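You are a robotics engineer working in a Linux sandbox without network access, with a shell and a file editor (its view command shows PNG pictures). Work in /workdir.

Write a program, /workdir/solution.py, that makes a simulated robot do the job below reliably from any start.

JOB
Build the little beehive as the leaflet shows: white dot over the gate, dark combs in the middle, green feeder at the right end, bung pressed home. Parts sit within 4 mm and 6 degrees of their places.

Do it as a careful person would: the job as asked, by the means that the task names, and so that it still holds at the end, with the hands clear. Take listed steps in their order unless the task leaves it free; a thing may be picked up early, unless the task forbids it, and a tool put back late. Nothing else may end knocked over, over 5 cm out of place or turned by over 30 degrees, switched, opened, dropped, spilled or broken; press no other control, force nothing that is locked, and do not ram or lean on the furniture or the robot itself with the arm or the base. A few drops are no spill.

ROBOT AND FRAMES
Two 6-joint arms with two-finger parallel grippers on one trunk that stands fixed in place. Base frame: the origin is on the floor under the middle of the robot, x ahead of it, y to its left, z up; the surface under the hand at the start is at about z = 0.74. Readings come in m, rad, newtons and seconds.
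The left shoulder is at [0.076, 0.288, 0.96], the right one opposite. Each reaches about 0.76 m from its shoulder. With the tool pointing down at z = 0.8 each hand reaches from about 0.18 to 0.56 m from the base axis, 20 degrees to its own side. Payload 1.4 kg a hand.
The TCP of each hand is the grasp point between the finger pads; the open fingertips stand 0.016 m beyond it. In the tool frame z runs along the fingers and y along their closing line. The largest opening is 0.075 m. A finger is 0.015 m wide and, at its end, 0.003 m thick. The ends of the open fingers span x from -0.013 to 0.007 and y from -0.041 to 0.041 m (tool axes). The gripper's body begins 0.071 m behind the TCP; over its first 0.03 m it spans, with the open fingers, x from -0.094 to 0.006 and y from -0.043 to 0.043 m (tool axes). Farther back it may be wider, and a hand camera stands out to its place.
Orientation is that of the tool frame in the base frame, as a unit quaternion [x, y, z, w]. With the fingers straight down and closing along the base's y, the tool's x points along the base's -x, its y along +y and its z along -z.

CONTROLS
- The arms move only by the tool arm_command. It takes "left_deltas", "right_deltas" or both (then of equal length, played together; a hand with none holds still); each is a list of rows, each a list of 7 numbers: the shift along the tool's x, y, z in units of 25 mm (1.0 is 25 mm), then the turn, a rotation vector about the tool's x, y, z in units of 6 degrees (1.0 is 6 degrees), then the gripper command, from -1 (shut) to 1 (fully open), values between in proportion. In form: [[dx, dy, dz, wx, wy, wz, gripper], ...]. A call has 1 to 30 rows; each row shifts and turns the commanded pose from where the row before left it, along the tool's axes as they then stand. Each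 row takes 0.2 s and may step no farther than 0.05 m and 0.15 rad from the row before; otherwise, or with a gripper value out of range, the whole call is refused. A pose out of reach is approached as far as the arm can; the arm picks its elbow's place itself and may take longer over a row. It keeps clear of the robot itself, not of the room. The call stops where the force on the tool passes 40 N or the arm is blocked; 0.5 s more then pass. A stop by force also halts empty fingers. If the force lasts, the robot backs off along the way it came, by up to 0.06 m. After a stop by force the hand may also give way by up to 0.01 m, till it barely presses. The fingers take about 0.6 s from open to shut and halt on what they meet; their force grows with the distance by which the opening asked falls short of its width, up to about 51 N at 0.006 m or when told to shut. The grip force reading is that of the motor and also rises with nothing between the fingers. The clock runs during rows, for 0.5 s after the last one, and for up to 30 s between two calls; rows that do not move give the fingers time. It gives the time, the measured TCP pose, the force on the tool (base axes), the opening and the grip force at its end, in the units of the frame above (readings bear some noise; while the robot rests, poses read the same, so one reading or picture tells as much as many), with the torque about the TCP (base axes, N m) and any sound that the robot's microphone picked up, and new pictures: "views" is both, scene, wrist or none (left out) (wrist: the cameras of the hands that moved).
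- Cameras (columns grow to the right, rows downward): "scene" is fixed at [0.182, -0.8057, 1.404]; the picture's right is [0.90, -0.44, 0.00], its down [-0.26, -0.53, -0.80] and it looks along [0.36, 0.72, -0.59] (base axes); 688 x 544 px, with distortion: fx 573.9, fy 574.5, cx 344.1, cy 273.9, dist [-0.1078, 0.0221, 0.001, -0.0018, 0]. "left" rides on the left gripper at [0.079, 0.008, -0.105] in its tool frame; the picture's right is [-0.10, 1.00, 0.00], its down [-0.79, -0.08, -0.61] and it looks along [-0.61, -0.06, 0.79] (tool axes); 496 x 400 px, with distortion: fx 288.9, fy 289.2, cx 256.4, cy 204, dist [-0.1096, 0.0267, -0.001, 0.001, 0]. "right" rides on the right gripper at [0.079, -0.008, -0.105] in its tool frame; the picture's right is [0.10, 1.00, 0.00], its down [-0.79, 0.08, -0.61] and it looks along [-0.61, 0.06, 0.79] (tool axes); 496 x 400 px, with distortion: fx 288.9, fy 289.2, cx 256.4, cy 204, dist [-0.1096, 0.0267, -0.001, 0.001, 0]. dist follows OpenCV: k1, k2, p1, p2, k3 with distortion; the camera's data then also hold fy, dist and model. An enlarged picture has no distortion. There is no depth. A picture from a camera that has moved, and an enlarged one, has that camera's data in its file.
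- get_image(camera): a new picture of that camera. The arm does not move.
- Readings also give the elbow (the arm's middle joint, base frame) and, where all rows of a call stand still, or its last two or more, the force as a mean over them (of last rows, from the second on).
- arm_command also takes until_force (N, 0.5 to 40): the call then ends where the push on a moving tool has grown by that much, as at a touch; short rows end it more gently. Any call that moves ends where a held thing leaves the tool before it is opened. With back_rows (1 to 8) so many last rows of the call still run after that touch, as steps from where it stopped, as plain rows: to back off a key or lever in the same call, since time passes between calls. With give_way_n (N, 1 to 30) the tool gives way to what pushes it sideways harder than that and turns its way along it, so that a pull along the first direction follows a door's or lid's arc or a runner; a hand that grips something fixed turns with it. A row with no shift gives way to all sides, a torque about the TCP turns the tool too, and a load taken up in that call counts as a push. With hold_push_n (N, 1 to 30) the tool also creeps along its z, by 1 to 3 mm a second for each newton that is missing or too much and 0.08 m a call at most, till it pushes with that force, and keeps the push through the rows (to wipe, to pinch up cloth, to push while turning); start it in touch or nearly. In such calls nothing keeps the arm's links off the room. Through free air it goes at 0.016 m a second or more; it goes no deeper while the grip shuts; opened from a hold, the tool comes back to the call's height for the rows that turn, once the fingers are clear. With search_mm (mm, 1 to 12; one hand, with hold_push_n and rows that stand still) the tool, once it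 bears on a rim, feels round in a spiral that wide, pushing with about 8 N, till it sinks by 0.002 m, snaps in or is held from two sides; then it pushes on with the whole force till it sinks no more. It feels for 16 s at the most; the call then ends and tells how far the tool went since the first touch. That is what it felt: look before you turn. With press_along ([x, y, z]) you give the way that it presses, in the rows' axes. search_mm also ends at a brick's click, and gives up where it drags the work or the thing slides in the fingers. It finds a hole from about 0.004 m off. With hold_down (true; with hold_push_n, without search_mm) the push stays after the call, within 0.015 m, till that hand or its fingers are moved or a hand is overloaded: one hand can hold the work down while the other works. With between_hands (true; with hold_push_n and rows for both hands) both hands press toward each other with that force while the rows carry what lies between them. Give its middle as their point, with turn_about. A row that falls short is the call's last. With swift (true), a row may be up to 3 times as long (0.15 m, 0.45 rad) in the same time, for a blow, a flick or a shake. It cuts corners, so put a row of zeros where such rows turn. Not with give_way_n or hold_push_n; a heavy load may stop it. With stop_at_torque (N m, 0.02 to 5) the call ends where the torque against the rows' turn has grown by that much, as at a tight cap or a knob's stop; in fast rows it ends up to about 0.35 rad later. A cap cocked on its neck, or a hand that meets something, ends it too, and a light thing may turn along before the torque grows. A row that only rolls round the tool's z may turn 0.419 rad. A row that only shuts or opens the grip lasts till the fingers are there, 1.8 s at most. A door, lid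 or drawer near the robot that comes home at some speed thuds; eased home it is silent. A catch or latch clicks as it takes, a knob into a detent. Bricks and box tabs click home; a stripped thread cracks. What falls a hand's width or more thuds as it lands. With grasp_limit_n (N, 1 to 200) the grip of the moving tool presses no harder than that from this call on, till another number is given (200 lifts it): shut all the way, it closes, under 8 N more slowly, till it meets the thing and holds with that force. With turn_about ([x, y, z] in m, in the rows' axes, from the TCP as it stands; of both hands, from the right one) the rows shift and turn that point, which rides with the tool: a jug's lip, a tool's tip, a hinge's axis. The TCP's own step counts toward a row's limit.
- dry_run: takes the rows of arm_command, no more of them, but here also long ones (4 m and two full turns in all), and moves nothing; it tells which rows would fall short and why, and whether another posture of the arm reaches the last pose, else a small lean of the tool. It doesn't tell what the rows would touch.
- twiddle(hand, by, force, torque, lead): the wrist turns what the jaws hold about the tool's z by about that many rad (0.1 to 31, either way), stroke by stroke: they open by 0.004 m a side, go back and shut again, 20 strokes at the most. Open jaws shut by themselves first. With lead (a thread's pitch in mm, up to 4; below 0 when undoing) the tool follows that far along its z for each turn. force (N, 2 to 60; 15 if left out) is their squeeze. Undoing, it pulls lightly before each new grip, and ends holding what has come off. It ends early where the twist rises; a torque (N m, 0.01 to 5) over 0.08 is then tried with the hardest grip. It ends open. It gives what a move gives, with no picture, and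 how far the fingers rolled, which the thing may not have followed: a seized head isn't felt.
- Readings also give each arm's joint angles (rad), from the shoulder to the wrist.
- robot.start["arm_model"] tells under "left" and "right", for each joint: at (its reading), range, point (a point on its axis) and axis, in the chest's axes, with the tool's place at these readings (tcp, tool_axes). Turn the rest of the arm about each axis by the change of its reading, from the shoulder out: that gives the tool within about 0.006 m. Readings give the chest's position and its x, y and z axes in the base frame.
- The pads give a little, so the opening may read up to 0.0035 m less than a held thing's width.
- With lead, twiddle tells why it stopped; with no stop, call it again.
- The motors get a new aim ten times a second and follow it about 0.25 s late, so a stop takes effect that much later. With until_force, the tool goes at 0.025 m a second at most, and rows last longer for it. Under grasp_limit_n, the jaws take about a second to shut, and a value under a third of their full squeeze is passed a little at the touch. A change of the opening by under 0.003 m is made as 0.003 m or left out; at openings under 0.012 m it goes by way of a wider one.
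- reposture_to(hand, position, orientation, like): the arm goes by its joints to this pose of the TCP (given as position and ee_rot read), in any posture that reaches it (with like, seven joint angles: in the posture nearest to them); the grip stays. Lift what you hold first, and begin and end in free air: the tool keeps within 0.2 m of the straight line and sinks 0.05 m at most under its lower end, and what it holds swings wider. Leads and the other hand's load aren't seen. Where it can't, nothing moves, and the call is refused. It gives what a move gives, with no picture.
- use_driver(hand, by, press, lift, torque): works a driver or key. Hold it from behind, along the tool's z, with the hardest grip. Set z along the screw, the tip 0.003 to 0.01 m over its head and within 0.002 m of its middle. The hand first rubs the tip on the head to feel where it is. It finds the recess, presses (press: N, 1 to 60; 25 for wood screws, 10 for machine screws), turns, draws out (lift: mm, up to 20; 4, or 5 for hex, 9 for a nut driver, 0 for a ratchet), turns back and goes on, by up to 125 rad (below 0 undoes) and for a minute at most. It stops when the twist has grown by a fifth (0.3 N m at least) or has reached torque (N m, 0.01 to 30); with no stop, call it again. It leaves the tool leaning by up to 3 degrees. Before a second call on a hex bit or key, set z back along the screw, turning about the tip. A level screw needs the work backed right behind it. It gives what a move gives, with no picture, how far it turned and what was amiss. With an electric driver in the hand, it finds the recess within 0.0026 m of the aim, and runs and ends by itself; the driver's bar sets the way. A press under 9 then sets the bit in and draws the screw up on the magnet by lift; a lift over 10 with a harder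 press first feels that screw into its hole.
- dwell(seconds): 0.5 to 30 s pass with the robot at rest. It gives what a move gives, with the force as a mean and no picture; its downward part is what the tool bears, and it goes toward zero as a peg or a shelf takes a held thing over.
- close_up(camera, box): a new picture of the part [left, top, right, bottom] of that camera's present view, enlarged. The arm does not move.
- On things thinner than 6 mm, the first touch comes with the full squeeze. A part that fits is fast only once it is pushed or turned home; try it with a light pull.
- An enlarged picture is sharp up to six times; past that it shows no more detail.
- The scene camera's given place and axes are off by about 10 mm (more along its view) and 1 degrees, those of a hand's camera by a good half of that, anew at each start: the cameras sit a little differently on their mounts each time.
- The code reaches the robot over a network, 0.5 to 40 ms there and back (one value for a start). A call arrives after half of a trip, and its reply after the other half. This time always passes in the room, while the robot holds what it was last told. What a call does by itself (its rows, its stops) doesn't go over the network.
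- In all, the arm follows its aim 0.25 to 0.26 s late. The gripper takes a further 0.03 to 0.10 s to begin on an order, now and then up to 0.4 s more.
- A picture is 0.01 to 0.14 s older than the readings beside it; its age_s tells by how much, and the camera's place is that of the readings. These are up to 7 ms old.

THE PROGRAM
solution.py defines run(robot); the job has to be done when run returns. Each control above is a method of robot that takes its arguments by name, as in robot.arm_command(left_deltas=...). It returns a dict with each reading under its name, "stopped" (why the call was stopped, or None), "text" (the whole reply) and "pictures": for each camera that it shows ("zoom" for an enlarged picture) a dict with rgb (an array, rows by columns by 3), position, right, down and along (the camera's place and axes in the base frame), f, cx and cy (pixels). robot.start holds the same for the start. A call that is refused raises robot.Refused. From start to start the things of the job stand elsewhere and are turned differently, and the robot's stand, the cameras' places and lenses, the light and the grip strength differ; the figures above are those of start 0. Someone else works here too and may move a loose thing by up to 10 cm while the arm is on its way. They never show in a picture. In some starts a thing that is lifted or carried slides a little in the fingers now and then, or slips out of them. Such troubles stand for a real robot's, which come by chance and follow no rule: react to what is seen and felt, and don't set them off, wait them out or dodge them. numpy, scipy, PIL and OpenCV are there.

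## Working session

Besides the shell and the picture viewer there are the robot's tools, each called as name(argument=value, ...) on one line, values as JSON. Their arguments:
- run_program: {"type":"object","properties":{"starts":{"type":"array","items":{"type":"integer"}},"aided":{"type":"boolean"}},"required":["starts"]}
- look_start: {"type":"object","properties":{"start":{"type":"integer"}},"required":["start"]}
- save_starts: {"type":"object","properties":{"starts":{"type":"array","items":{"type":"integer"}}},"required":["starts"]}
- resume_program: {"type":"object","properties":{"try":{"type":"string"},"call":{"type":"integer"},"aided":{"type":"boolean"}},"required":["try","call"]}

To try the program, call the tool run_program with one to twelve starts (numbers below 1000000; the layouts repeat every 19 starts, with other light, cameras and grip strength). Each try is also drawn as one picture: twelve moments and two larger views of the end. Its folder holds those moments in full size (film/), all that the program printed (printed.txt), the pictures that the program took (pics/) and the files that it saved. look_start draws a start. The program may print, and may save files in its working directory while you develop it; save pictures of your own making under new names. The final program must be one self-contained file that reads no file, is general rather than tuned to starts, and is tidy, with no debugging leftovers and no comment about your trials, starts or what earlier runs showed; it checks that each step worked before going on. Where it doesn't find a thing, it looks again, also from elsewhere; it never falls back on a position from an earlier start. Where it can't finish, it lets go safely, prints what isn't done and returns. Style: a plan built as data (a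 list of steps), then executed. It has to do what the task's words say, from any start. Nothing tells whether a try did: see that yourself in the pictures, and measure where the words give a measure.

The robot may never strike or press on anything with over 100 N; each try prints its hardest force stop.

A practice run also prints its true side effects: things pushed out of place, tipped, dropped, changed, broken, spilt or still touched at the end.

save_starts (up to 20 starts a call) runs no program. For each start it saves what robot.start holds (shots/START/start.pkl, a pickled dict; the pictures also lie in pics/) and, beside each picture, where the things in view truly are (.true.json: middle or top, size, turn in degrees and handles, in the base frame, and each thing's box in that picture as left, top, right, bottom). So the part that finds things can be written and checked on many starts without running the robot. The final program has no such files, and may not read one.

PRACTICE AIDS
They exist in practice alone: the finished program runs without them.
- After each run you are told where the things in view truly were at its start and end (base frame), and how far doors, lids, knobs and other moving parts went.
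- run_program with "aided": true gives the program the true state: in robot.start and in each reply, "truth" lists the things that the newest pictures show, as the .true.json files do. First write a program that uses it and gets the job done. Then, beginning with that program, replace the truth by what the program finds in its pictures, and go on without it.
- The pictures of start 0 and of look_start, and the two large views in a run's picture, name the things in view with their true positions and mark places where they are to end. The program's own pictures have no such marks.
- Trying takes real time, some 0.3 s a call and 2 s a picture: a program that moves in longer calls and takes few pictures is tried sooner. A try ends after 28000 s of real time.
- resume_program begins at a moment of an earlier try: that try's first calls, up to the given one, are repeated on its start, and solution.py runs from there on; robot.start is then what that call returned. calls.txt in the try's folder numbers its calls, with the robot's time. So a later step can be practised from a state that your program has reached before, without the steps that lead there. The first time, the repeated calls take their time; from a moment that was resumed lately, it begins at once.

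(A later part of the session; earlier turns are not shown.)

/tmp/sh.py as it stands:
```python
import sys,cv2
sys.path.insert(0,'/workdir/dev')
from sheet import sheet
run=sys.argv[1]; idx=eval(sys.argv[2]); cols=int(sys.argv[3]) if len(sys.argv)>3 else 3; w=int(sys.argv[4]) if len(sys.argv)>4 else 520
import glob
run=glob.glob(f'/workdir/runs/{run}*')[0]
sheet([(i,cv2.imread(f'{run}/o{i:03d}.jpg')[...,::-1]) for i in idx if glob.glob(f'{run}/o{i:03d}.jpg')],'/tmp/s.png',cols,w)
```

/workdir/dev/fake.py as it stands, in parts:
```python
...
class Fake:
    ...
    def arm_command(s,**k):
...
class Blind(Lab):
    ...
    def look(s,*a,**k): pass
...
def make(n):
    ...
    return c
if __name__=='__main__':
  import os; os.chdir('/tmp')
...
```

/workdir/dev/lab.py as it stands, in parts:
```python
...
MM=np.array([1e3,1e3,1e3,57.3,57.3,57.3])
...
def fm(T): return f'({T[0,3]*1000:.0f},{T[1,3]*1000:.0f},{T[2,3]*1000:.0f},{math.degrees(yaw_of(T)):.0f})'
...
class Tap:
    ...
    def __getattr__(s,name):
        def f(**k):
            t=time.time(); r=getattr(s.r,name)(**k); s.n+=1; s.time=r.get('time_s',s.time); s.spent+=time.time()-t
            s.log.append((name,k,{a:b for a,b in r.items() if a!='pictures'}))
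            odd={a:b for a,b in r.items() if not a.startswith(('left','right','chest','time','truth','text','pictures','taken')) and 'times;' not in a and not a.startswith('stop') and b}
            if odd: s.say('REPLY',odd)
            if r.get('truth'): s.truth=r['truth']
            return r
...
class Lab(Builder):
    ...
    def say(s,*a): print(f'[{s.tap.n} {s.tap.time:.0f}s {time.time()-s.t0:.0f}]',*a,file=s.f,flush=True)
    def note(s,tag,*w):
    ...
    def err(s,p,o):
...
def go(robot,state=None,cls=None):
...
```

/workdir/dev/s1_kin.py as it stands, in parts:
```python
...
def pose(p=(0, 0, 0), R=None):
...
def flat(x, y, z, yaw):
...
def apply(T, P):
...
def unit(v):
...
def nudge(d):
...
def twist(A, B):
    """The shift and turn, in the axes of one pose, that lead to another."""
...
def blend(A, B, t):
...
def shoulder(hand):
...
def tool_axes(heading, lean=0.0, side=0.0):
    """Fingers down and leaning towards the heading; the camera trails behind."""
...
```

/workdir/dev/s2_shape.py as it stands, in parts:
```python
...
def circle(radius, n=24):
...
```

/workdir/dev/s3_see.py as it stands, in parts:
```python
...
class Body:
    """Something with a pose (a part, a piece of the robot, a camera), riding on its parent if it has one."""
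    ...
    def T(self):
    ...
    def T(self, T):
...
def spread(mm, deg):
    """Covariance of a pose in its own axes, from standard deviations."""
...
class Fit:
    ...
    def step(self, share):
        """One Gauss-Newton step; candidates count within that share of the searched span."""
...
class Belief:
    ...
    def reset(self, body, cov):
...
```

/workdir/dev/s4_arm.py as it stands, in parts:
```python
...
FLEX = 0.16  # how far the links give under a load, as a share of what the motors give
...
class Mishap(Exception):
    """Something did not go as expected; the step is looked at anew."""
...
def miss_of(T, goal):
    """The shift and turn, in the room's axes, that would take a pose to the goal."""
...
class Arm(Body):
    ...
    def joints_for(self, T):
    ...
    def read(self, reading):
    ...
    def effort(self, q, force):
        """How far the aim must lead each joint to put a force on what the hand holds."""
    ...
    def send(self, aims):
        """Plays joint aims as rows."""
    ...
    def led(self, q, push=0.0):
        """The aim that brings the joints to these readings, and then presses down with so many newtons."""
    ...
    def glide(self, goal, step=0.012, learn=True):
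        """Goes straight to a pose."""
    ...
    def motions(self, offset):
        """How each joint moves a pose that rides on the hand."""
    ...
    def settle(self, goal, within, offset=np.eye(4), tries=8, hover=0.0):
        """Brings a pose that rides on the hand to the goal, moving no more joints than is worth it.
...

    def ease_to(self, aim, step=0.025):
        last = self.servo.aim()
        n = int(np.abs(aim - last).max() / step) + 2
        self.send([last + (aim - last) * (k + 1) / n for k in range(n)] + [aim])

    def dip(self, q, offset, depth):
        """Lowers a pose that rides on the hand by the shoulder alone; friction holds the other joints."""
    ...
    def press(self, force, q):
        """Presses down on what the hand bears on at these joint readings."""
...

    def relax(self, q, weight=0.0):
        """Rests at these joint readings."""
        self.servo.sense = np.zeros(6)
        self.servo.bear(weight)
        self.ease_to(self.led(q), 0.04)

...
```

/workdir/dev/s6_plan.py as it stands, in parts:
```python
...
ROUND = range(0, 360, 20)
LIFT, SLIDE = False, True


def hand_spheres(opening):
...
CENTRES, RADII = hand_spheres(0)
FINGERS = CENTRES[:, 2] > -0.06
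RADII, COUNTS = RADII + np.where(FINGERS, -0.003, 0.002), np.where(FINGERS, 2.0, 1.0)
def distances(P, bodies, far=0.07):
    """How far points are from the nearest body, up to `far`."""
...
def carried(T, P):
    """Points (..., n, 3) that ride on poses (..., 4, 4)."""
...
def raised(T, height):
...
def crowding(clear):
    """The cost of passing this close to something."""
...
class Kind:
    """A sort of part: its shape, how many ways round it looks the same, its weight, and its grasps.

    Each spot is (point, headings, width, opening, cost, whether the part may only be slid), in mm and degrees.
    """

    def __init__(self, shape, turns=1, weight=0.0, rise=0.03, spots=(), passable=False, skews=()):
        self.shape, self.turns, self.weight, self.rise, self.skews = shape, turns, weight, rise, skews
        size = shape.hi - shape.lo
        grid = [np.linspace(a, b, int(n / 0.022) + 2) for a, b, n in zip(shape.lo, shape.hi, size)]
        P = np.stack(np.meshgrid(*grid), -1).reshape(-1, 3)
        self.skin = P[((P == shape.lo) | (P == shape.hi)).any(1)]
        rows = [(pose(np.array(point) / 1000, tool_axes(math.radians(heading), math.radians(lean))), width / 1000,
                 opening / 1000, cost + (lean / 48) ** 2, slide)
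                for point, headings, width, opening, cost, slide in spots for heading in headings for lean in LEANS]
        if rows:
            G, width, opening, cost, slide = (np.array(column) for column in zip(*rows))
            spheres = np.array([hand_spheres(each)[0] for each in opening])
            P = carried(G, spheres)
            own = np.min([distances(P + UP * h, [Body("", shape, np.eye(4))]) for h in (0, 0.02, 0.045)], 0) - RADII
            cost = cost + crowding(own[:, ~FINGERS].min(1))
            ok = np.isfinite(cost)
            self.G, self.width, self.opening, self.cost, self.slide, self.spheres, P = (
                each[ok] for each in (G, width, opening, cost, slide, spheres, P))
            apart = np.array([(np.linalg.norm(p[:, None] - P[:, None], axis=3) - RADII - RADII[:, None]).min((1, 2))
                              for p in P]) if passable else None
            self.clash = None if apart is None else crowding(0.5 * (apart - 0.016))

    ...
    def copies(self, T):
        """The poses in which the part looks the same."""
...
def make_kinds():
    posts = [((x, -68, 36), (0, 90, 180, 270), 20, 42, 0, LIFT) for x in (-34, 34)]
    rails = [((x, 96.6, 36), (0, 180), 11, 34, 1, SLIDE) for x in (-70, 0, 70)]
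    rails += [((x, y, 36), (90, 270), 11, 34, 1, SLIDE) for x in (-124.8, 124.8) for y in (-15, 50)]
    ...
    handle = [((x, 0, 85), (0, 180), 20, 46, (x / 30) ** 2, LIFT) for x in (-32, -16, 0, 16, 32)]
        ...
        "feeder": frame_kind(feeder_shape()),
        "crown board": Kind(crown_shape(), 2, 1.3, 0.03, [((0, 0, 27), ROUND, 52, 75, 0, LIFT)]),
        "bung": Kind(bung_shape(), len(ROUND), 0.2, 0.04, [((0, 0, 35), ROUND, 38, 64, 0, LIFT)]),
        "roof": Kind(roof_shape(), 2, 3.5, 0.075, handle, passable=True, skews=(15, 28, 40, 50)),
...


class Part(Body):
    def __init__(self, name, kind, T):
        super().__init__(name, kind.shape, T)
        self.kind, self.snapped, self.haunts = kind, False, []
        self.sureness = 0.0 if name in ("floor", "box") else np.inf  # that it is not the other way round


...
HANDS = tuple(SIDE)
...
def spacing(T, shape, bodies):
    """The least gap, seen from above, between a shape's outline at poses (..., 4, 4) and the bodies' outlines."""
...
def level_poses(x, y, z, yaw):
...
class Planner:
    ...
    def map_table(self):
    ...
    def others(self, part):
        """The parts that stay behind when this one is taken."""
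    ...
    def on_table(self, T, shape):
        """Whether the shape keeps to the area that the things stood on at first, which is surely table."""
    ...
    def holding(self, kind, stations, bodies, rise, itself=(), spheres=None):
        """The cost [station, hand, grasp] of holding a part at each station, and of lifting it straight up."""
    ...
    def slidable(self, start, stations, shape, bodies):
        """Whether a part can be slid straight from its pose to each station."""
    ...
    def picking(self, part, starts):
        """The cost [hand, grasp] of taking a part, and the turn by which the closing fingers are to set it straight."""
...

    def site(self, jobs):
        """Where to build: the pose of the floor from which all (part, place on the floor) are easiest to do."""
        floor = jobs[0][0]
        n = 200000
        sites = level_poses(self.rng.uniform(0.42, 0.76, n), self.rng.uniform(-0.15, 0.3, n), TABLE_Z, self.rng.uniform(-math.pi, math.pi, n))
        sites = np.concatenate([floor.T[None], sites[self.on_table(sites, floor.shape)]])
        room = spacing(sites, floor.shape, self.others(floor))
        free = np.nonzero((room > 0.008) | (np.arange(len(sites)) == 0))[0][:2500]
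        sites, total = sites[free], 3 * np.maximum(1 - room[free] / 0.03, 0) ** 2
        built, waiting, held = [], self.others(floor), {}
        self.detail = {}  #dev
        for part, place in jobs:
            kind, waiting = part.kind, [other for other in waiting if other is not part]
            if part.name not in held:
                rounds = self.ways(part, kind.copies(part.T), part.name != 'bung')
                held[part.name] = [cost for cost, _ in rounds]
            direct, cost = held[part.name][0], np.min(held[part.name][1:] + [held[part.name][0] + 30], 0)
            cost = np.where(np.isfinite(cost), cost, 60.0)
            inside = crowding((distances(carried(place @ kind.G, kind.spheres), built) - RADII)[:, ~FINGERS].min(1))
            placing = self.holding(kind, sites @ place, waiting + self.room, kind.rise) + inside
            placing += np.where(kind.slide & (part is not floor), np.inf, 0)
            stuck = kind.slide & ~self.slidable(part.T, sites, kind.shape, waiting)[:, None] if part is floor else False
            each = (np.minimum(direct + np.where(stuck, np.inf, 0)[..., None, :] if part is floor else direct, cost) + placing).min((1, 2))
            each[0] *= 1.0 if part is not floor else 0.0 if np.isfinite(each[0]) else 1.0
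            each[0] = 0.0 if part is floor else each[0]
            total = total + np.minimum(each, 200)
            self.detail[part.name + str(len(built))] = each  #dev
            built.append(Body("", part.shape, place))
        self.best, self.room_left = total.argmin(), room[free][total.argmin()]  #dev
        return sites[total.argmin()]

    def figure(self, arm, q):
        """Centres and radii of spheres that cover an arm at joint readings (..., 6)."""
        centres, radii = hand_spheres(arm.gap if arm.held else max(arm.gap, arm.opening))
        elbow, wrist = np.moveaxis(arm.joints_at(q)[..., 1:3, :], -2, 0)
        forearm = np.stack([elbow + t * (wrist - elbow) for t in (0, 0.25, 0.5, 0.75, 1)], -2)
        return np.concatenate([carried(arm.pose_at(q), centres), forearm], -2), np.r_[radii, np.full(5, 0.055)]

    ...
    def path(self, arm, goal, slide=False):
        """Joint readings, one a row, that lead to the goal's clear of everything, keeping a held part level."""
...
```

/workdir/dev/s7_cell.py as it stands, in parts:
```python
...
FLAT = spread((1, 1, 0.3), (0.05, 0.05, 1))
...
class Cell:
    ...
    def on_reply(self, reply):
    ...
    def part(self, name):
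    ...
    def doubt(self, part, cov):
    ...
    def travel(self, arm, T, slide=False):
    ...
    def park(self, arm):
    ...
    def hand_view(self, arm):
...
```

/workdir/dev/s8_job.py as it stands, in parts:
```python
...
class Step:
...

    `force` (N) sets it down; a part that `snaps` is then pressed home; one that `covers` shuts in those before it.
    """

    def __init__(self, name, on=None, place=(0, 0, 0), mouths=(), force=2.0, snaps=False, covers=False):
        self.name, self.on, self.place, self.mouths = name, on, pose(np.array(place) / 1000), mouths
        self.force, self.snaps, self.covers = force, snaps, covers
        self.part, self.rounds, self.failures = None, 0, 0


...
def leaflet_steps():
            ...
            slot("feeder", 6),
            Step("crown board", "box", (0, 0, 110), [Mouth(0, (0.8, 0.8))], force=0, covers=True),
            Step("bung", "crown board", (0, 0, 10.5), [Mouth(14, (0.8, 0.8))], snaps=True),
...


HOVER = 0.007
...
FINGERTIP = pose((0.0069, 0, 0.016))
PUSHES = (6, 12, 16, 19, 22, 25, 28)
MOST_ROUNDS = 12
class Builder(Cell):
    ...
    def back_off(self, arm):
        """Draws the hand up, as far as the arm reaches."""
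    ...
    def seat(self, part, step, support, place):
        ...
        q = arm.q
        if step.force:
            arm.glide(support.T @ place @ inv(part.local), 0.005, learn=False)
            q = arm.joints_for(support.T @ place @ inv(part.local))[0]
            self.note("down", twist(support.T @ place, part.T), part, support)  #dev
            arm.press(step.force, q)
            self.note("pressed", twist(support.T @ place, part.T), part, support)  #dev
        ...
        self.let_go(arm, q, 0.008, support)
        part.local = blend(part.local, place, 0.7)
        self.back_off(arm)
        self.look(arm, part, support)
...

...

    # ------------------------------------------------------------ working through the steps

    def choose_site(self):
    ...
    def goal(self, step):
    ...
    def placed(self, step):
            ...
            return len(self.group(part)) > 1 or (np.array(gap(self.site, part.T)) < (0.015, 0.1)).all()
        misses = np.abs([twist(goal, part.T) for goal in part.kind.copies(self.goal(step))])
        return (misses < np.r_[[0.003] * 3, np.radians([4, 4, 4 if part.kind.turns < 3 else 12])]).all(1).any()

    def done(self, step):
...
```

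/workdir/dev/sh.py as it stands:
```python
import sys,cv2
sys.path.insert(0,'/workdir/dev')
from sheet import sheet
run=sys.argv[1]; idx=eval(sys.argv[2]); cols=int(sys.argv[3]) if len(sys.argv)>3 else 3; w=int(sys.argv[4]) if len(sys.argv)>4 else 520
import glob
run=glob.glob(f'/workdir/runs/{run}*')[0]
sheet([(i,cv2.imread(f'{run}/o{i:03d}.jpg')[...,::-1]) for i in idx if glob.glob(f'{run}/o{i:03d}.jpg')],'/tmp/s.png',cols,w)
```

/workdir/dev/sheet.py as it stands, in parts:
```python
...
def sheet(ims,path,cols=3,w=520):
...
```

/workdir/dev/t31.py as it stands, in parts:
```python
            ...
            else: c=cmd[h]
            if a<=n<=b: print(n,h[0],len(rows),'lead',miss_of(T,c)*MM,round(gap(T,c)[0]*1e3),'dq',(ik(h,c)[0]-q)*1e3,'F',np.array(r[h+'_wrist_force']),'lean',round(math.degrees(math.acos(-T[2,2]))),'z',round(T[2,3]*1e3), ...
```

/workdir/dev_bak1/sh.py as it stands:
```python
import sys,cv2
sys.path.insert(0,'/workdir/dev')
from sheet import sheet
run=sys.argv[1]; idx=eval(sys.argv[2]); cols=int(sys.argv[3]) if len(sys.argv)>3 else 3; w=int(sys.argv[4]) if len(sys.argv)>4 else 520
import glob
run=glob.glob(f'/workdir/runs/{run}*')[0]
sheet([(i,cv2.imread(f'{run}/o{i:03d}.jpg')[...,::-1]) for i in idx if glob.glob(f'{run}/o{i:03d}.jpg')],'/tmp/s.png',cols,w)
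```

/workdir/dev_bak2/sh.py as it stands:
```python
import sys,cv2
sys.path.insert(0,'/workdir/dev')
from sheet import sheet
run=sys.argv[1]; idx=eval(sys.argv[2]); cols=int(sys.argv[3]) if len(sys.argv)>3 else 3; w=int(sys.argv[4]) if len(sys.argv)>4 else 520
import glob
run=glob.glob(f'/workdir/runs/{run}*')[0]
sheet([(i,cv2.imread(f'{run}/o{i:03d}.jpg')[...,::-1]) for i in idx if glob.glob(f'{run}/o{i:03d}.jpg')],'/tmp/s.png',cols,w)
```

```bash
cd /workdir; ls runs/016_start42/*.pkl; cat > solution.py <<'EOF'
import sys; sys.path.insert(0,'/workdir/dev')
from lab import *
class X(Lab):
    def rep(s,arm,r,tag):
        h=arm.side; s.say(tag,'F',np.array(r[h+'_wrist_force']),'miss',miss_of(arm.T,s.goalT)*MM,'t',r['time_s'],r['stopped'],r.get('heard'),[ (k,v) for k,v in r.items() if not k.startswith(('left','right','chest','time','truth','text','pictures','stopped'))])
    def press_home(self, part):
        cost = self.planner.picking(part, part.T[None])[0]
        h, g = np.unravel_index(cost.argmin(), cost.shape)
        arm = self.arms[HANDS[h]]
        self.park(self.arms[OTHER[arm.side]])
        self.grasp, arm.opening = (part, arm.side, g), 0.0
        touch = pose(part.shape.hi[2] * UP, part.kind.G[g, :3, :3]) @ inv(FINGERTIP)
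        self.travel(arm, raised(part.T @ touch, 0.02))
        self.look(arm, part, part.parent)
        arm.settle(raised(part.T @ touch, 0.008), (2, 2, 3, 3, 3, 3), tries=5)
        arm.glide(part.T @ touch, 0.004, learn=False)
        q, self.heard = arm.joints_for(part.T @ touch)[0], ""
        self.goalT=part.T@touch
        arm.press(3,q); self.rep(arm,arm.reply,'pre')
        J=arm.motions(FINGERTIP)[:3]; d=J@(J.T@-UP/STIFFNESS); self.say('compl mm/N',d*1e3)
        along=unit(arm.servo.command[:3,:3].T@d)
        for f in (10,16,22,28):
            r=self.robot.arm_command(**{arm.side+'_deltas':[[0,0,0,0,0,0,-1]]*20},hold_push_n=f,press_along=along.tolist()); self.on_reply(r); self.rep(arm,r,f'hold{f}')
            print(r['text'][:1500])
            r=self.robot.arm_command(**{arm.side+'_deltas':[[0,0,0,0,0,0,-1]]*2}); self.on_reply(r); self.rep(arm,r,f'after')
            if 'snap' in self.heard: break
        self.hand_view(arm); self.say(self.err(part,part.parent))
        raise SystemError
def run(robot): go(robot,'/workdir/runs/016_start42/state501.pkl',X)
EOF
```

```text
runs/016_start42/log.pkl
runs/016_start42/snaps.pkl
runs/016_start42/state109.pkl
runs/016_start42/state145.pkl
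runs/016_start42/state179.pkl
runs/016_start42/state212.pkl
runs/016_start42/state244.pkl
runs/016_start42/state26.pkl
runs/016_start42/state281.pkl
runs/016_start42/state326.pkl
runs/016_start42/state359.pkl
runs/016_start42/state392.pkl
runs/016_start42/state43.pkl
runs/016_start42/state431.pkl
runs/016_start42/state447.pkl
runs/016_start42/state476.pkl
runs/016_start42/state501.pkl
runs/016_start42/state510.pkl
runs/016_start42/state527.pkl
runs/016_start42/state541.pkl
runs/016_start42/state558.pkl
runs/016_start42/state571.pkl
runs/016_start42/state583.pkl
runs/016_start42/state600.pkl
runs/016_start42/state609.pkl
runs/016_start42/state624.pkl
runs/016_start42/state663.pkl
runs/016_start42/state672.pkl
runs/016_start42/state78.pkl
```

resume_program(try="016_start42", call=501, aided=true)

```text
start 42: the program ran to its end; ended at 833 s after 16 calls; force stops 0; side effects: hv crown is still touched; hv bung is still touched; picture: runs/017_start42/film.png
truly, at the start (base frame, m): hive floor middle [0.67, 0.003, 0.758], turned 98.0 degrees; entrance gate middle [0.472, 0.191, 0.765], turned -118.0 degrees; hive box middle [0.7, 0.332, 0.795], turned 70.0 degrees; foundation frame middle [0.462, -0.134, 0.797], turned -93.0 degrees; foundation frame middle [0.455, -0.257, 0.797], turned -93.0 degrees; comb frame middle [0.46, -0.175, 0.797], turned -93.0 degrees; comb frame middle [0.451, -0.339, 0.797], turned -93.0 degrees; foundation frame middle [0.453, -0.298, 0.797], turned -93.0 degrees; frame feeder middle [0.458, -0.216, 0.797], turned -93.0 degrees; crown board middle [0.471, 0.385, 0.752], turned -80.0 degrees; hive roof middle [0.702, -0.339, 0.785], turned 90.0 degrees; cork bung middle [0.437, -0.005, 0.755], turned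 174.0 degrees; gate block middle [0.472, 0.191, 0.748], turned -118.0 degrees; frame rack middle [0.457, -0.236, 0.789], turned -93.0 degrees
truly, at the end (base frame, m): hive floor middle [0.602, 0.036, 0.758], turned 122.0 degrees; hive box middle [0.587, 0.027, 0.813], turned 122.0 degrees; crown board middle [0.574, 0.031, 0.884], turned -57.0 degrees; hive roof middle [0.702, -0.339, 0.785], turned 90.0 degrees; cork bung middle [0.573, 0.032, 0.898], turned 95.0 degrees; gate block middle [0.472, 0.191, 0.748], turned -118.0 degrees; frame rack middle [0.458, -0.236, 0.789], turned -93.0 degrees; leaflet middle [0.934, 0.049, 0.873], turned -87.0 degrees
, -0.082, 1.41, -0.201]
left_elbow: [0.2311, 0.2199, 1.163]
right_position: [0.1856, -0.481, 0.9591]
right_ee_rot: [0.464, 0.885, -0.025, 0.043]
right_wrist_force: [0.2, 0.3, -0.6]
right_mean force: [0.05, 0.06, 0.05]
right_torque: [-0.02, -0.02, 0.0]
right_finger_gap: 0.0251
right_gripper_force: 0.1
right_joint angles: [-0.962, -0.119, 0.0, 2.007, 1.154, 1.576, 0.002]
right_elbow: [0.054, -0.2911, 1.2219]
left joints allow a turn about the tool's z of: [1.745, -2.269]
chest position: [-0.0001, -0.0, 0.9601]
chest axes: [[1.0, 0.0, 0.0], [0.0, 1.0, 0.0], [0.0, 0.0, 1.0]]
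stops so far: 1
stopped in row 20 (left hand): the arm was blocked (hand on something outside); the commanded pose is now the measured one
time_s: 826.4
left_position: [0.6054, 0.0246, 0.9085]
left_ee_rot: [0.305, 0.791, -0.129, 0.514]
left_wrist_force: [-6.3, 1.4, 23.1]
left_mean force: [-2.92, 0.98, 14.55]
left_torque: [2.28, 3.02, 0.34]
left_finger_gap: 0.0
left_gripper_force: 32.5
left_joint angles: [0.44, 0.691, 0.0, 1.571, -0.23, 1.414, -0.199]
left_elbow: [0.2299, 0.22, 1.1639]
right_position: [0.1856, -0.481, 0.959]
right_ee_rot: [0.464, 0.885, -0.025, 0.043]
right_wrist_force: [0.5, -0.3, -0.2]
right_mean force: [-0.05, -0.02, 0.11]
right_torque: [0.02, 0.02, 0.01]
right_finger_gap: 0.0251
right_gripper_force: 0.1
right_joint angles: [-0.962, -0.119, 0.0, 2.007, 1.154, 1.576, 0.002]
right_elbow: [0.054, -0.2911, 1.2219]
left joints allow a turn about the tool's z of: [1.745, -2.269]
chest position: [-0.0006, -0.0, 0.9601]
chest axes: [[1.0, 0.0, 0.0006], [0.0, 1.0, 0.0], [-0.0006, 0.0, 1.0]]
stops so far: 1
time_s: 831.8
left_position: [0.6059, 0.0253, 0.9091]
left_ee_rot: [0.303, 0.788, -0.127, 0.52]
left_wrist_force: [-11.4, 5.0, 29.4]
left_mean force: [-9.97, 3.65, 28.1]
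left_torque: [2.85, 3.85, 0.44]
left_finger_gap: 0.0
left_gripper_force: 32.6
left_joint angles: [0.44, 0.688, 0.0, 1.587, -0.257, 1.421, -0.199]
left_elbow: [0.2299, 0.22, 1.1639]
right_position: [0.1856, -0.481, 0.959]
right_ee_rot: [0.464, 0.885, -0.025, 0.043]
right_wrist_force: [0.7, 0.3, 0.1]
right_mean force: [0.05, -0.02, 0.11]
right_torque: [-0.02, -0.02, 0.03]
right_finger_gap: 0.0251
right_gripper_force: 0.1
right_joint angles: [-0.962, -0.119, 0.0, 2.007, 1.154, 1.576, 0.002]
right_elbow: [0.054, -0.2911, 1.2219]
left joints allow a turn about the tool's z of: [1.745, -2.269]
chest position: [-0.0005, -0.0, 0.96]
chest axes: [[1.0, 0.0, 0.0008], [0.0, 1.0, 0.0], [-0.0008, 0.0, 1.0]]
stops so far: 1
```

```bash
cd /workdir; cat runs/017_start42/log.txt | cut -c1-330; grep -v "^left\|^right\|^chest\|^time" runs/017_start42/printed.txt | cut -c1-400
```

```text
[504 804s 3]   o0  
[508 810s 8] pre F [ 1.9 -0.8  7.2] miss [-0.7 -0.1  0.4 -0.1  0.1 -0.1] t 810.4 None None []
[508 810s 8] compl mm/N [-4.1  2.2 -8.1]
[509 815s 14] hold10 F [ 5.1 -1.4  9.2] miss [-12.3   4.4   3.5   3.1   6.7  -0.2] t 814.9 None None []
[510 816s 15] after F [ 4.4 -2.5  8.6] miss [-12.6   4.2   3.5   3.1   6.7  -0.2] t 815.9 None None []
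[511 821s 22] hold16 F [-0.3  0.   0.8] miss [-14.5   5.7   9.7   7.4  15.3  -0.1] t 820.9 stopped in row 20 (left hand): the arm was blocked (hand on something outside); the commanded pose is now the measured one None [('stops so far', 1)]
[512 822s 23] after F [0.8 0.9 1.4] miss [-14.7   5.8   9.4   7.4  15.4  -0.1] t 821.8 None None [('stops so far', 1)]
[513 826s 30] hold22 F [-6.3  1.4 23.1] miss [-18.4   6.1  11.1   9.2  19.3  -0.3] t 826.4 None None [('stops so far', 1)]
[514 827s 32] after F [-6.4  2.4 22.4] miss [-18.4   6.1  10.9   9.2  19.4  -0.3] t 827.3 None None [('stops so far', 1)]
[515 832s 37] hold28 F [-11.4   5.   29.4] miss [-18.8   5.4  10.5   9.4  20.2  -0.6] t 831.8 None None [('stops so far', 1)]
[516 833s 39] after F [-11.    4.1  29.6] miss [-19.    5.3  10.4   9.4  20.2  -0.6] t 832.7 None None [('stops so far', 1)]
[517 833s 40] [-1.3 -0.6 -0.2] t2
[517 833s 40] Traceback (most recent call last):
  File "/workdir/dev/lab.py", line 89, in go
    c.build(); c.finish(); c.say('END',[s.name for s in c.steps if not c.done(s)])
    ~~~~~~~^^
  File "/workdir/dev/s8_job.py", line 344, in build
    self.advance(step)
    ~~~~~~~~~~~~^^^^^^
  File "/workdir/dev/s8_job.py", line 287, in advance
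    return self.press_home(part)
           ~~~~~~~~~~~~~~~^^^^^^
  File "solution.py", line 28, in press_home
    raise SystemError
SystemError

[517 833s 40] robot calls took 39
stops so far: 1
stopped in row 20 (left hand): the arm was blocked (hand on something outside); the commanded pose is now the measured one
stops so far: 1
stops so far: 1
```

```bash
cd /workdir; python3 - <<'EOF'
s=open('solution.py').read()
a=s.index("        J=arm.motions"); b=s.index("        self.hand_view(arm)")
s=s[:a]+'''        for f in (8,12,15,18,21,24):
            last=arm.servo.aim()
            arm.servo.sense = np.clip(-f * arm.effort(q, UP) / 0.004, -1, 1)
            aim=arm.led(q,f*1.16); n=int(np.abs(aim-last).max()/0.04)+2
            way=[last+(aim-last)*(k+1)/n for k in range(n)]
            try: arm.send(way+[aim]*3+way[::-1]+[last])
            except Mishap: pass
            self.rep(arm,arm.reply,f'push{f} {n} lead {gap(fk(arm.side,aim),fk(arm.side,q))[0]*1e3:.0f}')
            if 'snap' in self.heard or arm.reply['stopped']: break
'''+s[b:]
open('solution.py','w').write(s)
EOF
```

```text
(no output)
```

resume_program(try="016_start42", call=501, aided=true)

```text
start 42: the program ran to its end; ended at 823 s after 11 calls; force stops 0; side effects: hv bung is still touched; picture: runs/018_start42/film.png
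truly, at the start (base frame, m): hive floor middle [0.67, 0.003, 0.758], turned 98.0 degrees; entrance gate middle [0.472, 0.191, 0.765], turned -118.0 degrees; hive box middle [0.7, 0.332, 0.795], turned 70.0 degrees; foundation frame middle [0.462, -0.134, 0.797], turned -93.0 degrees; foundation frame middle [0.455, -0.257, 0.797], turned -93.0 degrees; comb frame middle [0.46, -0.175, 0.797], turned -93.0 degrees; comb frame middle [0.451, -0.339, 0.797], turned -93.0 degrees; foundation frame middle [0.453, -0.298, 0.797], turned -93.0 degrees; frame feeder middle [0.458, -0.216, 0.797], turned -93.0 degrees; crown board middle [0.471, 0.385, 0.752], turned -80.0 degrees; hive roof middle [0.702, -0.339, 0.785], turned 90.0 degrees; cork bung middle [0.437, -0.005, 0.755], turned 174.0 degrees; gate block middle [0.472, 0.191, 0.748], turned -118.0 degrees; frame rack middle [0.457, -0.236, 0.789], turned -93.0 degrees
truly, at the end (base frame, m): hive floor middle [0.601, 0.036, 0.758], turned 122.0 degrees; hive box middle [0.586, 0.027, 0.813], turned 122.0 degrees; crown board middle [0.586, 0.025, 0.88], turned -58.0 degrees; hive roof middle [0.702, -0.339, 0.785], turned 90.0 degrees; cork bung middle [0.586, 0.025, 0.893], turned 94.0 degrees; gate block middle [0.472, 0.191, 0.748], turned -118.0 degrees; frame rack middle [0.458, -0.236, 0.789], turned -93.0 degrees; leaflet middle [0.934, 0.049, 0.873], turned -87.0 degrees
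```

```bash
cd /workdir; cat runs/018_start42/log.txt | cut -c1-330 | grep -v "^ "
```

```text
[504 804s 3]   o0  
[507 809s 8] pre F [ 0.8 -1.2  7.2] miss [-0.1  0.2  0.6 -0.   0.1 -0.1] t 809.0 None None []
[508 812s 13] push8 3 lead 97 F [-1.2  0.8  8.6] miss [-0.4  0.5  1.  -0.   0.2 -0.1] t 811.6 None None []
[509 815s 18] push12 5 lead 133 F [-0.6  0.5  8.4] miss [-0.6 -0.   0.8 -0.1  0.1 -0.2] t 814.9 None None []
[510 819s 24] push15 6 lead 160 F [-3.1  2.   4.7] miss [-5.4  2.5  0.9  0.5  1.2 -0.2] t 818.8 None None []
[511 823s 29] REPLY {'heard': 'snap'}
[511 823s 29] push18 7 lead 186 F [1.  0.1 5.6] miss [-6.1  3.2  1.7  0.6  1.5 -0.1] t 822.9 None snap [('heard', 'snap')]
[512 823s 30] [ 0.1 -0.2  0.8] t0
[512 823s 30] Traceback (most recent call last):
SystemError

[512 823s 30] robot calls took 29
```

```bash
cd /workdir/dev; python3 sh.py 016_start42 "[54,55,66,67]" 2 700
```

```text
(no output)
```

View /tmp/s.png

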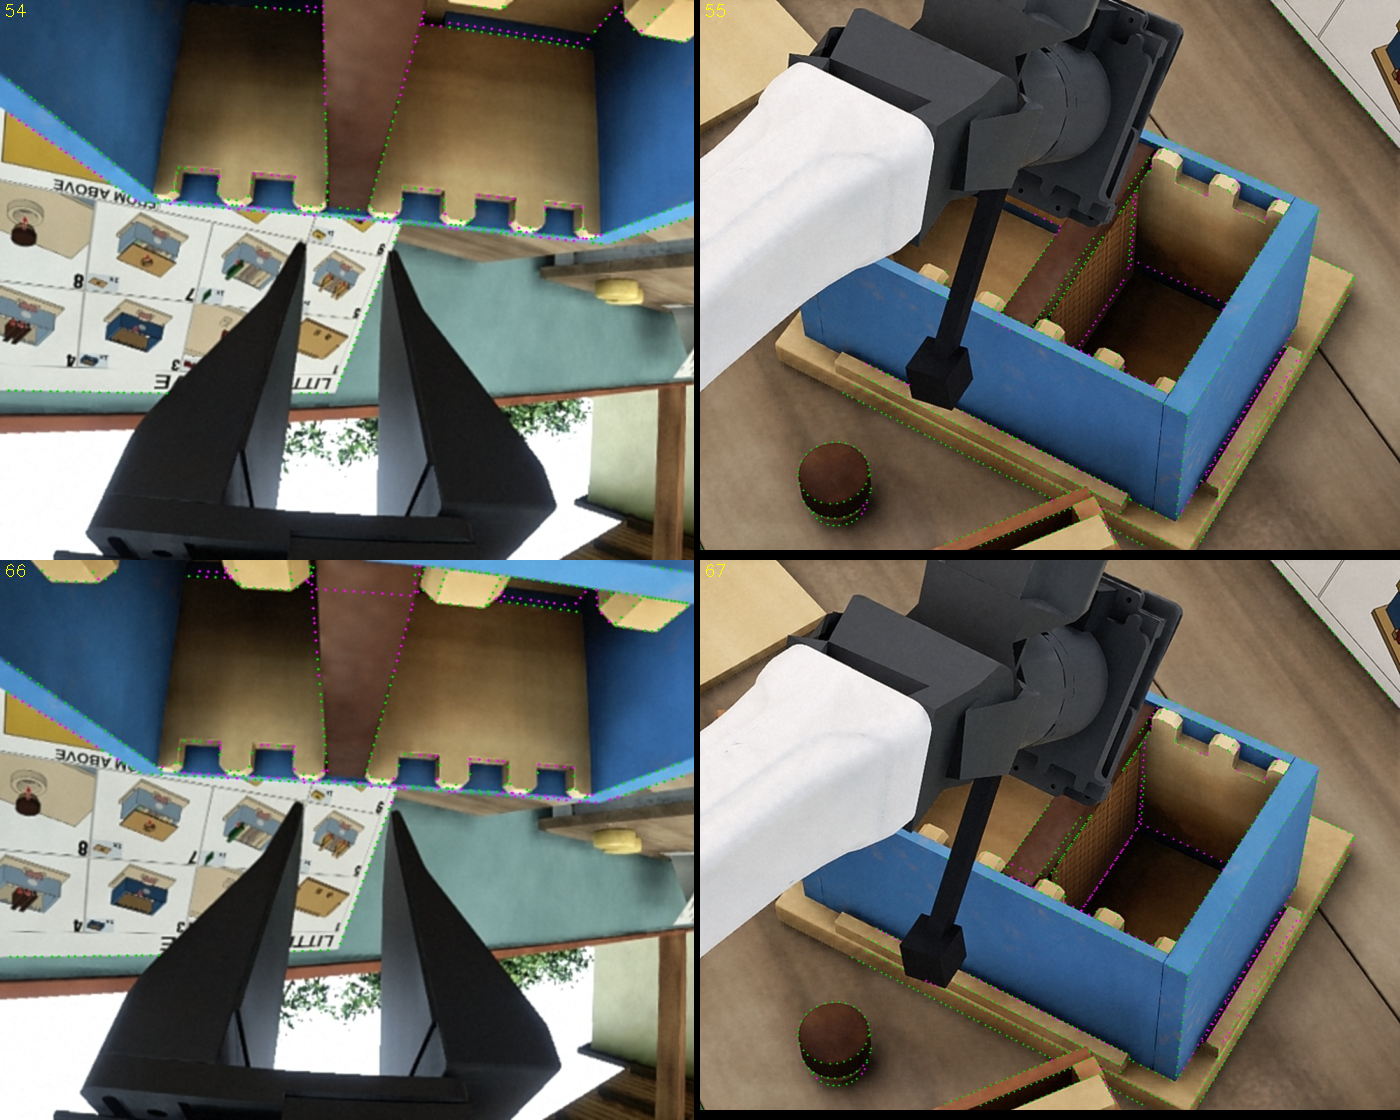

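```bash
cd /workdir/dev; python3 - <<'EOF'
s=open('s6_plan.py').read()
s=s.replace('''    Each spot is (point, headings, width, opening, cost, whether the part may only be slid), in mm and degrees.
    """

    def __init__(self, shape, turns=1, weight=0.0, rise=0.03, spots=(), passable=False, skews=()):''','''    Each spot is (point, headings, width, opening, cost, whether the part may only be slid), in mm and degrees;
    `pad` is the point between the fingers that goes there.
    """

    def __init__(self, shape, turns=1, weight=0.0, rise=0.03, spots=(), pad=(0, 0, 0), passable=False, skews=()):''')
s=s.replace('''        rows = [(pose(np.array(point) / 1000, tool_axes(math.radians(heading), math.radians(lean))), width / 1000,
                 opening / 1000, cost + (lean / 48) ** 2, slide)''','''        rows = [(pose(np.array(point) / 1000, tool_axes(*np.radians([heading, lean]))) @ pose(np.array(pad) / -1000),
                 width / 1000, opening / 1000, cost + (lean / 48) ** 2, slide)''')
s=s.replace('[((0, 0, 27), ROUND, 52, 75, 0, LIFT)])','[((0, 0, 15), ROUND, 52, 75, 0, LIFT)], TIP)')
s=s.replace('[((0, 0, 35), ROUND, 38, 64, 0, LIFT)])','[((0, 0, 22), ROUND, 38, 64, 0, LIFT)], TIP)')
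s=s.replace('LIFT, SLIDE = False, True\n','LIFT, SLIDE = False, True\nTIP = (3, 0, 12)\n')
open('s6_plan.py','w').write(s)

s=open('s4_arm.py').read()
s=s.replace('''    def ease_to(self, aim, step=0.025):
        last = self.servo.aim()
        n = int(np.abs(aim - last).max() / step) + 2
        self.send([last + (aim - last) * (k + 1) / n for k in range(n)] + [aim])
''','''    def ease_to(self, aim, step=0.025, back=False):
        last = self.servo.aim()
        way = list(np.linspace(last, aim, int(np.abs(aim - last).max() / step) + 3)[1:]) + [aim]
        self.send(way + (way[::-1] + [last] if back else []))
''')
s=s.replace('''    def relax(self''','''    def push(self, force, q):
        """Presses like that for a moment only."""
        self.servo.sense = np.clip(-force * self.effort(q, UP) / 0.004, -1, 1)
        aim = self.led(q, force * (1 + FLEX))
        self.ease_to(aim, max(0.04, np.abs(aim - self.servo.aim()).max() / 9), back=True)

    def relax(self''')
open('s4_arm.py','w').write(s)

s=open('s8_job.py').read()
s=s.replace('''    `force` (N) sets it down; a part that `snaps` is then pressed home; one that `covers` shuts in those before it.
    """

    def __init__(self, name, on=None, place=(0, 0, 0), mouths=(), force=2.0, snaps=False, covers=False):
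        self.name, self.on, self.place, self.mouths = name, on, pose(np.array(place) / 1000), mouths
        self.force, self.snaps, self.covers = force, snaps, covers
''','''    A part that is `guided` is set down with a light push, and one that `snaps` is then pressed home.
    One that `covers` shuts in those before it.
    """

    def __init__(self, name, on=None, place=(0, 0, 0), mouths=(), guided=True, snaps=False, covers=False):
        self.name, self.on, self.place, self.mouths = name, on, pose(np.array(place) / 1000), mouths
        self.guided, self.snaps, self.covers = guided, snaps, covers
        self.play = spread((0.6, 0.6, 2.5), (1.5, 1.5, 0.6)) if guided else spread((2.5, 2.5, 0.7), (0.4, 0.4, 1.5))
''')
s=s.replace("force=0, covers","guided=False, covers")
s=s.replace('''        if step.force:
''','''        if step.guided:
''').replace("arm.press(step.force, q)","arm.press(2.0, q)")
s=s.replace('''        part.local = blend(part.local, place, 0.7)
''','''        part.local = place @ nudge(step.play @ np.linalg.solve(step.play + spread(1.5, 0.8), twist(place, part.local)))
        self.belief.reset(part, step.play)
''')
a=s.index("    def press_home"); b=s.index("    # ------------------------------------------------------------ working through")
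s=s[:a]+'''    def press_home(self, part):
        """Presses on a part's top with the shut fingertips, harder at each call, and listens for its snap."""
        cost = self.planner.picking(part, part.T[None])[0]
        h, g = np.unravel_index(cost.argmin(), cost.shape)
        arm = self.arms[HANDS[h]]
        self.park(self.arms[OTHER[arm.side]])
        self.grasp, arm.opening = (part, arm.side, g), 0.0
        touch = pose(part.shape.hi[2] * UP, part.kind.G[g, :3, :3]) @ pose((0.002, 0, 0))
        self.travel(arm, raised(part.T @ touch @ inv(FINGERTIP), 0.015))
        self.look(arm, part, part.parent)
        off = arm.settle(part.T @ touch, (2, 2, 3, 4, 4, 4), FINGERTIP, hover=HOVER)
        self.note("over", off, miss_of(arm.T @ FINGERTIP, part.T @ touch))  #dev
        if off > 2:
            raise Mishap(f"the fingers did not get to the {part.name}")
        arm.dip(arm.q, FINGERTIP, (arm.T @ FINGERTIP - part.T @ touch)[2, 3] + 0.006)
        q, self.heard = arm.q, ""
        self.note("touch", miss_of(arm.T @ FINGERTIP, part.T @ touch), part, part.parent)  #dev
        try:
            arm.push(PUSHES[part.pushes], q)
        finally:
            part.pushes += 1
            part.snapped = "snap" in self.heard or part.pushes == len(PUSHES)
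        self.note("push", miss_of(arm.T @ FINGERTIP, part.T @ touch), part, part.parent)  #dev
        arm.relax(q)
        self.doubt(part.parent, 4 * FLAT)
        self.back_off(arm)
        self.look(arm, part, part.parent)

'''+s[b:]
s=s.replace("PUSHES = (6, 12, 16, 19, 22, 25, 28)","PUSHES = (19, 21, 23, 25, 27, 29)")
s=s.replace('''        misses = np.abs([twist(goal, part.T) for goal in part.kind.copies(self.goal(step))])
        return (misses < np.r_[[0.003] * 3, np.radians([4, 4, 4 if part.kind.turns < 3 else 12])]).all(1).any()
''','''        length, angle = min(gap(goal, part.T)[::-1] for goal in part.kind.copies(self.goal(step)))[::-1]
        step.accepted = (length < (0.0033 if step.accepted or step.guided or step.rounds > 3 else 0.0023)
                         and angle < math.radians(4 if part.kind.turns < 3 else 14))
        return step.accepted
''')
s=s.replace("self.part, self.rounds, self.failures = None, 0, 0","self.part, self.rounds, self.failures, self.accepted = None, 0, 0, False")
open('s8_job.py','w').write(s)
s=open('s6_plan.py').read()
s=s.replace("self.kind, self.snapped, self.haunts = kind, False, []","self.kind, self.snapped, self.pushes, self.haunts = kind, False, 0, []")
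open('s6_plan.py','w').write(s)
EOF
cat > t32.py <<'EOF'
from fake import *
import os; os.chdir('/tmp')
c=make(16); c.planner.map_table(); c.choose_site(); print(fm(c.site))
for st in c.steps[:10]:
    st.part.parent=c.part(st.on) if st.on else None; st.part.T=c.goal(st)
b=c.part('bung'); print(fm(b.T),c.planner.picking(b,b.T[None])[0].min(1))
print(c.planner.holding(b.kind,b.kind.copies(c.goal(c.steps[10])),c.planner.others(b)+c.room,.04).min((0,2)))
print([(p.name,fm(p.T)) for p in c.parts])
EOF
python3 t32.py
```

```text
(649,22,740,-115)
(500,25,740,134) [0.1 0.1]
[0.6 0.8]
[('gate block', '(533,147,740,-95)'), ('rack', '(520,-245,740,-98)'), ('floor', '(649,22,740,-115)'), ('gate', '(587,50,758,-115)'), ('box', '(664,15,758,-115)'), ('foundation', '(700,92,769,-115)'), ('foundation', '(685,61,769,-115)'), ('comb', '(671,30,769,-115)'), ('comb', '(657,-1,769,-115)'), ('foundation', '(643,-31,769,-115)'), ('feeder', '(629,-62,769,-115)'), ('crown board', '(664,15,868,-115)'), ('roof', '(748,-342,740,-84)'), ('bung', '(500,25,740,134)'), ('leaflet', '(938,47,740,-89)')]
```

```bash
cd /workdir/dev; python3 - <<'EOF'
s=open('s6_plan.py').read()
a=s.index("    def site(self"); b=s.index("    def figure(self")
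s=s[:a]+'''    def site(self, jobs):
        """Where to build: the pose of the floor from which all (part, place on the floor) are easiest to do."""
        floor = jobs[0][0]
        x, y, yaw = self.rng.uniform((0.42, -0.15, -math.pi), (0.76, 0.3, math.pi), (200000, 3)).T
        sites = level_poses(x, y, TABLE_Z, yaw)
        sites = sites[self.on_table(sites, floor.shape)]
        sites = np.concatenate([floor.T[None], sites[spacing(sites, floor.shape, self.others(floor)) > 0.008][:2500]])
        ways = [[cost for cost, _ in self.ways(part, part.kind.copies(part.T)[:2], not part.kind.round)] for part, _ in jobs]
        for count in (60, 1):
            sites = sites[np.argsort(self.toil(sites, jobs, ways, count == 1))[:count]]
        return sites[0]

    def toil(self, sites, jobs, ways, hindered):
        """The cost of building at each site; `hindered` counts in how the hive there hinders taking the parts."""
        floor = jobs[0][0]
        built, waiting = [], self.others(floor)
        total = 3 * np.maximum(1 - spacing(sites, floor.shape, waiting) / 0.03, 0) ** 2
        for (part, place), (direct, *roundabout) in zip(jobs, ways):
            kind, waiting = part.kind, [other for other in waiting if other is not part]
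            roundabout = np.minimum(np.min(roundabout + [direct + 30], 0), 60.0)
            if part is floor:
                stuck = kind.slide & ~self.slidable(part.T, sites, kind.shape, waiting)[:, None]
                direct = direct + np.where(stuck, np.inf, 0)[:, None]
            elif hindered:
                P = carried(np.linalg.inv(sites)[:, None] @ part.T @ kind.G, kind.spheres)
                free, direct = direct.min(), direct + crowding(((distances(P, built) - RADII) * COUNTS).min(-1))[:, None]
                roundabout = roundabout + np.minimum(direct.min((1, 2), keepdims=True), 99) - min(free, 99)
            inside = crowding((distances(carried(place @ kind.G, kind.spheres), built) - RADII)[:, ~FINGERS].min(1))
            placing = self.holding(kind, sites @ place, waiting + self.room, kind.rise) + inside
            placing += np.where(kind.slide & (part is not floor), np.inf, 0)
            stays = (sites == part.T).all((1, 2))
            total += np.where(stays, 0.0, np.minimum((np.minimum(direct, roundabout) + placing).min((1, 2)), 200))
            built.append(Body("", part.shape, place))
        self.best = total.min()  #dev
        return total

'''+s[b:]
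s=s.replace("        self.shape, self.turns, self.weight, self.rise, self.skews = shape, turns, weight, rise, skews\n","        self.shape, self.turns, self.weight, self.rise, self.skews = shape, turns, weight, rise, skews\n        self.round = turns > 2\n")
open('s6_plan.py','w').write(s)
s=open('s8_job.py').read()
s=s.replace("math.radians(4 if part.kind.turns < 3 else 14)","math.radians(14 if part.kind.round else 4)")
open('s8_job.py','w').write(s)
EOF
cat > t32.py <<'EOF'
from fake import *
import os; os.chdir('/tmp')
for n in eval(sys.argv[1]):
    c=make(n); c.planner.map_table(); t=time.time(); c.choose_site(); print(n,fm(c.site),round(c.planner.best,1),round(time.time()-t),flush=True)
EOF
export OMP_NUM_THREADS=1 OPENBLAS_NUM_THREADS=1; (timeout 550 python3 t32.py "range(10)" > /tmp/a.txt &  timeout 550 python3 t32.py "range(10,19)" > /tmp/b.txt; wait); cat /tmp/a.txt /tmp/b.txt;  python3 fake.py [16]; grep "MISH\|ROUTE" /tmp/fake16.txt | head -20
```

```text
0 (569,-18,740,-101) 19.8 25
1 (504,-7,740,91) 8.3 29
2 (545,2,740,163) 18.1 24
3 (643,3,740,138) 45.6 20
4 (587,36,740,122) 32.3 22
5 (576,11,740,-95) 18.8 25
6 (580,34,740,-96) 31.5 16
7 (552,160,740,-39) 26.2 19
8 (623,-24,740,137) 58.5 15
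9 (518,78,740,-89) 17.3 28
10 (516,202,740,-110) 10.6 26
11 (517,10,740,-87) 17.6 25
12 (607,73,740,127) 26.2 18
13 (549,-50,740,-98) 19.5 25
14 (528,6,740,162) 15.0 26
15 (525,62,740,-94) 24.3 23
16 (671,6,740,-60) 116.2 15
17 (616,-37,740,-64) 47.0 16
18 (615,-48,740,154) 24.1 18
Not done: foundation, feeder, crown board, bung, roof
16 ok ['foundation', 'feeder', 'crown board', 'bung', 'roof'] 119 39
[0 0s 18] ROUTE floor (697,105,740,-96) l54[-34 -68]>(671,6,740,-60) 3.5
[11 24s 21] ROUTE gate (533,147,746,-95) l54[0 0]>(618,-29,758,-60) 1.3
[25 48s 23] ROUTE box (723,486,740,74) l70[-68  66]>(691,14,758,-60) 6.6
[40 80s 24] ROUTE comb (528,-184,749,-98) r62[  0 -14]>(683,28,769,-60) 2.0
[62 127s 27] ROUTE comb (506,-347,749,-98) r70[0 0]>(700,-1,769,-60) 2.1
[80 162s 29] ROUTE foundation (534,-144,749,-98) r62[  0 -14]>(649,87,769,-60) 2.0
[98 191s 31] ROUTE foundation (517,-265,749,-98) r62[  0 -14]>(666,58,769,-60) 1.9
[116 224s 34] ROUTE foundation (511,-306,749,-98) NONE 1.9
[116 224s 34] MISHAP the foundation is out of reach
[116 224s 34] ROUTE foundation (511,-306,749,-98) NONE 1.9
[116 224s 34] MISHAP the foundation is out of reach
[116 224s 35] ROUTE foundation (511,-306,749,-98) NONE 1.9
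[116 224s 35] MISHAP the foundation is out of reach
[116 224s 35] ROUTE foundation (511,-306,749,-98) NONE 1.9
[116 224s 35] MISHAP the foundation is out of reach
[116 224s 36] ROUTE foundation (511,-306,749,-98) NONE 1.9
[116 224s 36] MISHAP the foundation is out of reach
[116 224s 36] ROUTE foundation (511,-306,749,-98) NONE 1.9
[116 224s 36] MISHAP the foundation is out of reach
[116 224s 36] ROUTE foundation (511,-306,749,-98) NONE 1.9
```

```bash
cd /workdir/dev; cat > t33.py <<'EOF'
from fake import *
import os; os.chdir('/tmp')
for n in eval(sys.argv[1]):
    c=make(n); c.planner.map_table(); b=c.part('bung'); was=fm(b.T); b.T=flat(.36,.62,.74,0); c.steps=[s for s in c.steps if s.name!='bung']; t=time.time(); c.choose_site(); print(n,was,fm(c.site),round(c.planner.best,1),round(time.time()-t),flush=True)
EOF
export OMP_NUM_THREADS=1 OPENBLAS_NUM_THREADS=1; (timeout 550 python3 t33.py "range(10)" > /tmp/a.txt &  timeout 550 python3 t33.py "range(10,19)" > /tmp/b.txt; wait); cat /tmp/a.txt /tmp/b.txt
cat > t34.py <<'EOF'
from fake import *
import os; os.chdir('/tmp')
def top(c,extra=()):
    im=np.full((560,700,3),255,np.uint8); px=lambda p:(int(350-p[1]*500),int(560-p[0]*500))
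    for k,(T,sh,col) in enumerate([(p.T,p.shape,(0,0,0)) for p in c.parts]+list(extra)):
        P=apply(T,sh.corners)[:,:2]; P=P[ConvexHull(P,qhull_options='QJ').vertices]; cv2.polylines(im,[np.array([px(p) for p in P])],True,col,1)
    for p in c.parts:
        if p.parent is None: cv2.putText(im,p.name[:5],px(p.T[:2,3]+[0,.03]),0,.4,(0,0,200))
    for h in SIDE: cv2.circle(im,px(shoulder(h)),5,(200,0,0),-1); cv2.circle(im,px(shoulder(h)),325,(200,200,200),1)
    return im
if __name__=='__main__':
    from sheet import sheet
    ims=[]
    for n in eval(sys.argv[1]):
        c=make(n); ims.append((n,top(c)))
    sheet(ims,'/tmp/s.png',3,560)
EOF
python3 t34.py "[3,8,16,17,4,6]"
```

```text
0 (410,-62,740,-102) (564,-50,740,-27) 17.6 16
1 (353,-35,740,42) (423,-46,740,2) 5.2 19
2 (368,-6,740,-134) (466,-16,740,173) 12.4 16
3 (402,-2,740,-118) (636,-8,740,128) 41.6 14
4 (437,-5,740,174) (587,34,740,126) 31.5 16
5 (431,-26,740,-151) (571,10,740,-95) 17.2 20
6 (420,-23,740,-63) (580,34,740,-96) 30.6 13
7 (391,64,740,34) (547,179,740,-80) 19.6 16
8 (478,-85,740,69) (613,-35,740,-27) 26.4 11
9 (365,43,740,-30) (533,35,740,156) 9.6 21
10 (394,49,740,107) (498,171,740,-103) 9.5 17
11 (297,-13,740,93) (532,-6,740,-91) 15.1 16
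12 (424,-147,740,13) (607,73,740,127) 25.4 12
13 (372,-96,740,-130) (549,-50,740,-98) 19.0 18
14 (299,32,740,-84) (528,6,740,162) 14.5 18
15 (465,-111,740,-37) (542,46,740,160) 20.9 17
16 (500,25,740,134) (663,8,740,-60) 51.3 12
17 (432,2,740,-114) (587,-50,740,-57) 39.7 13
18 (420,-118,740,88) (615,-48,740,154) 23.2 13
```

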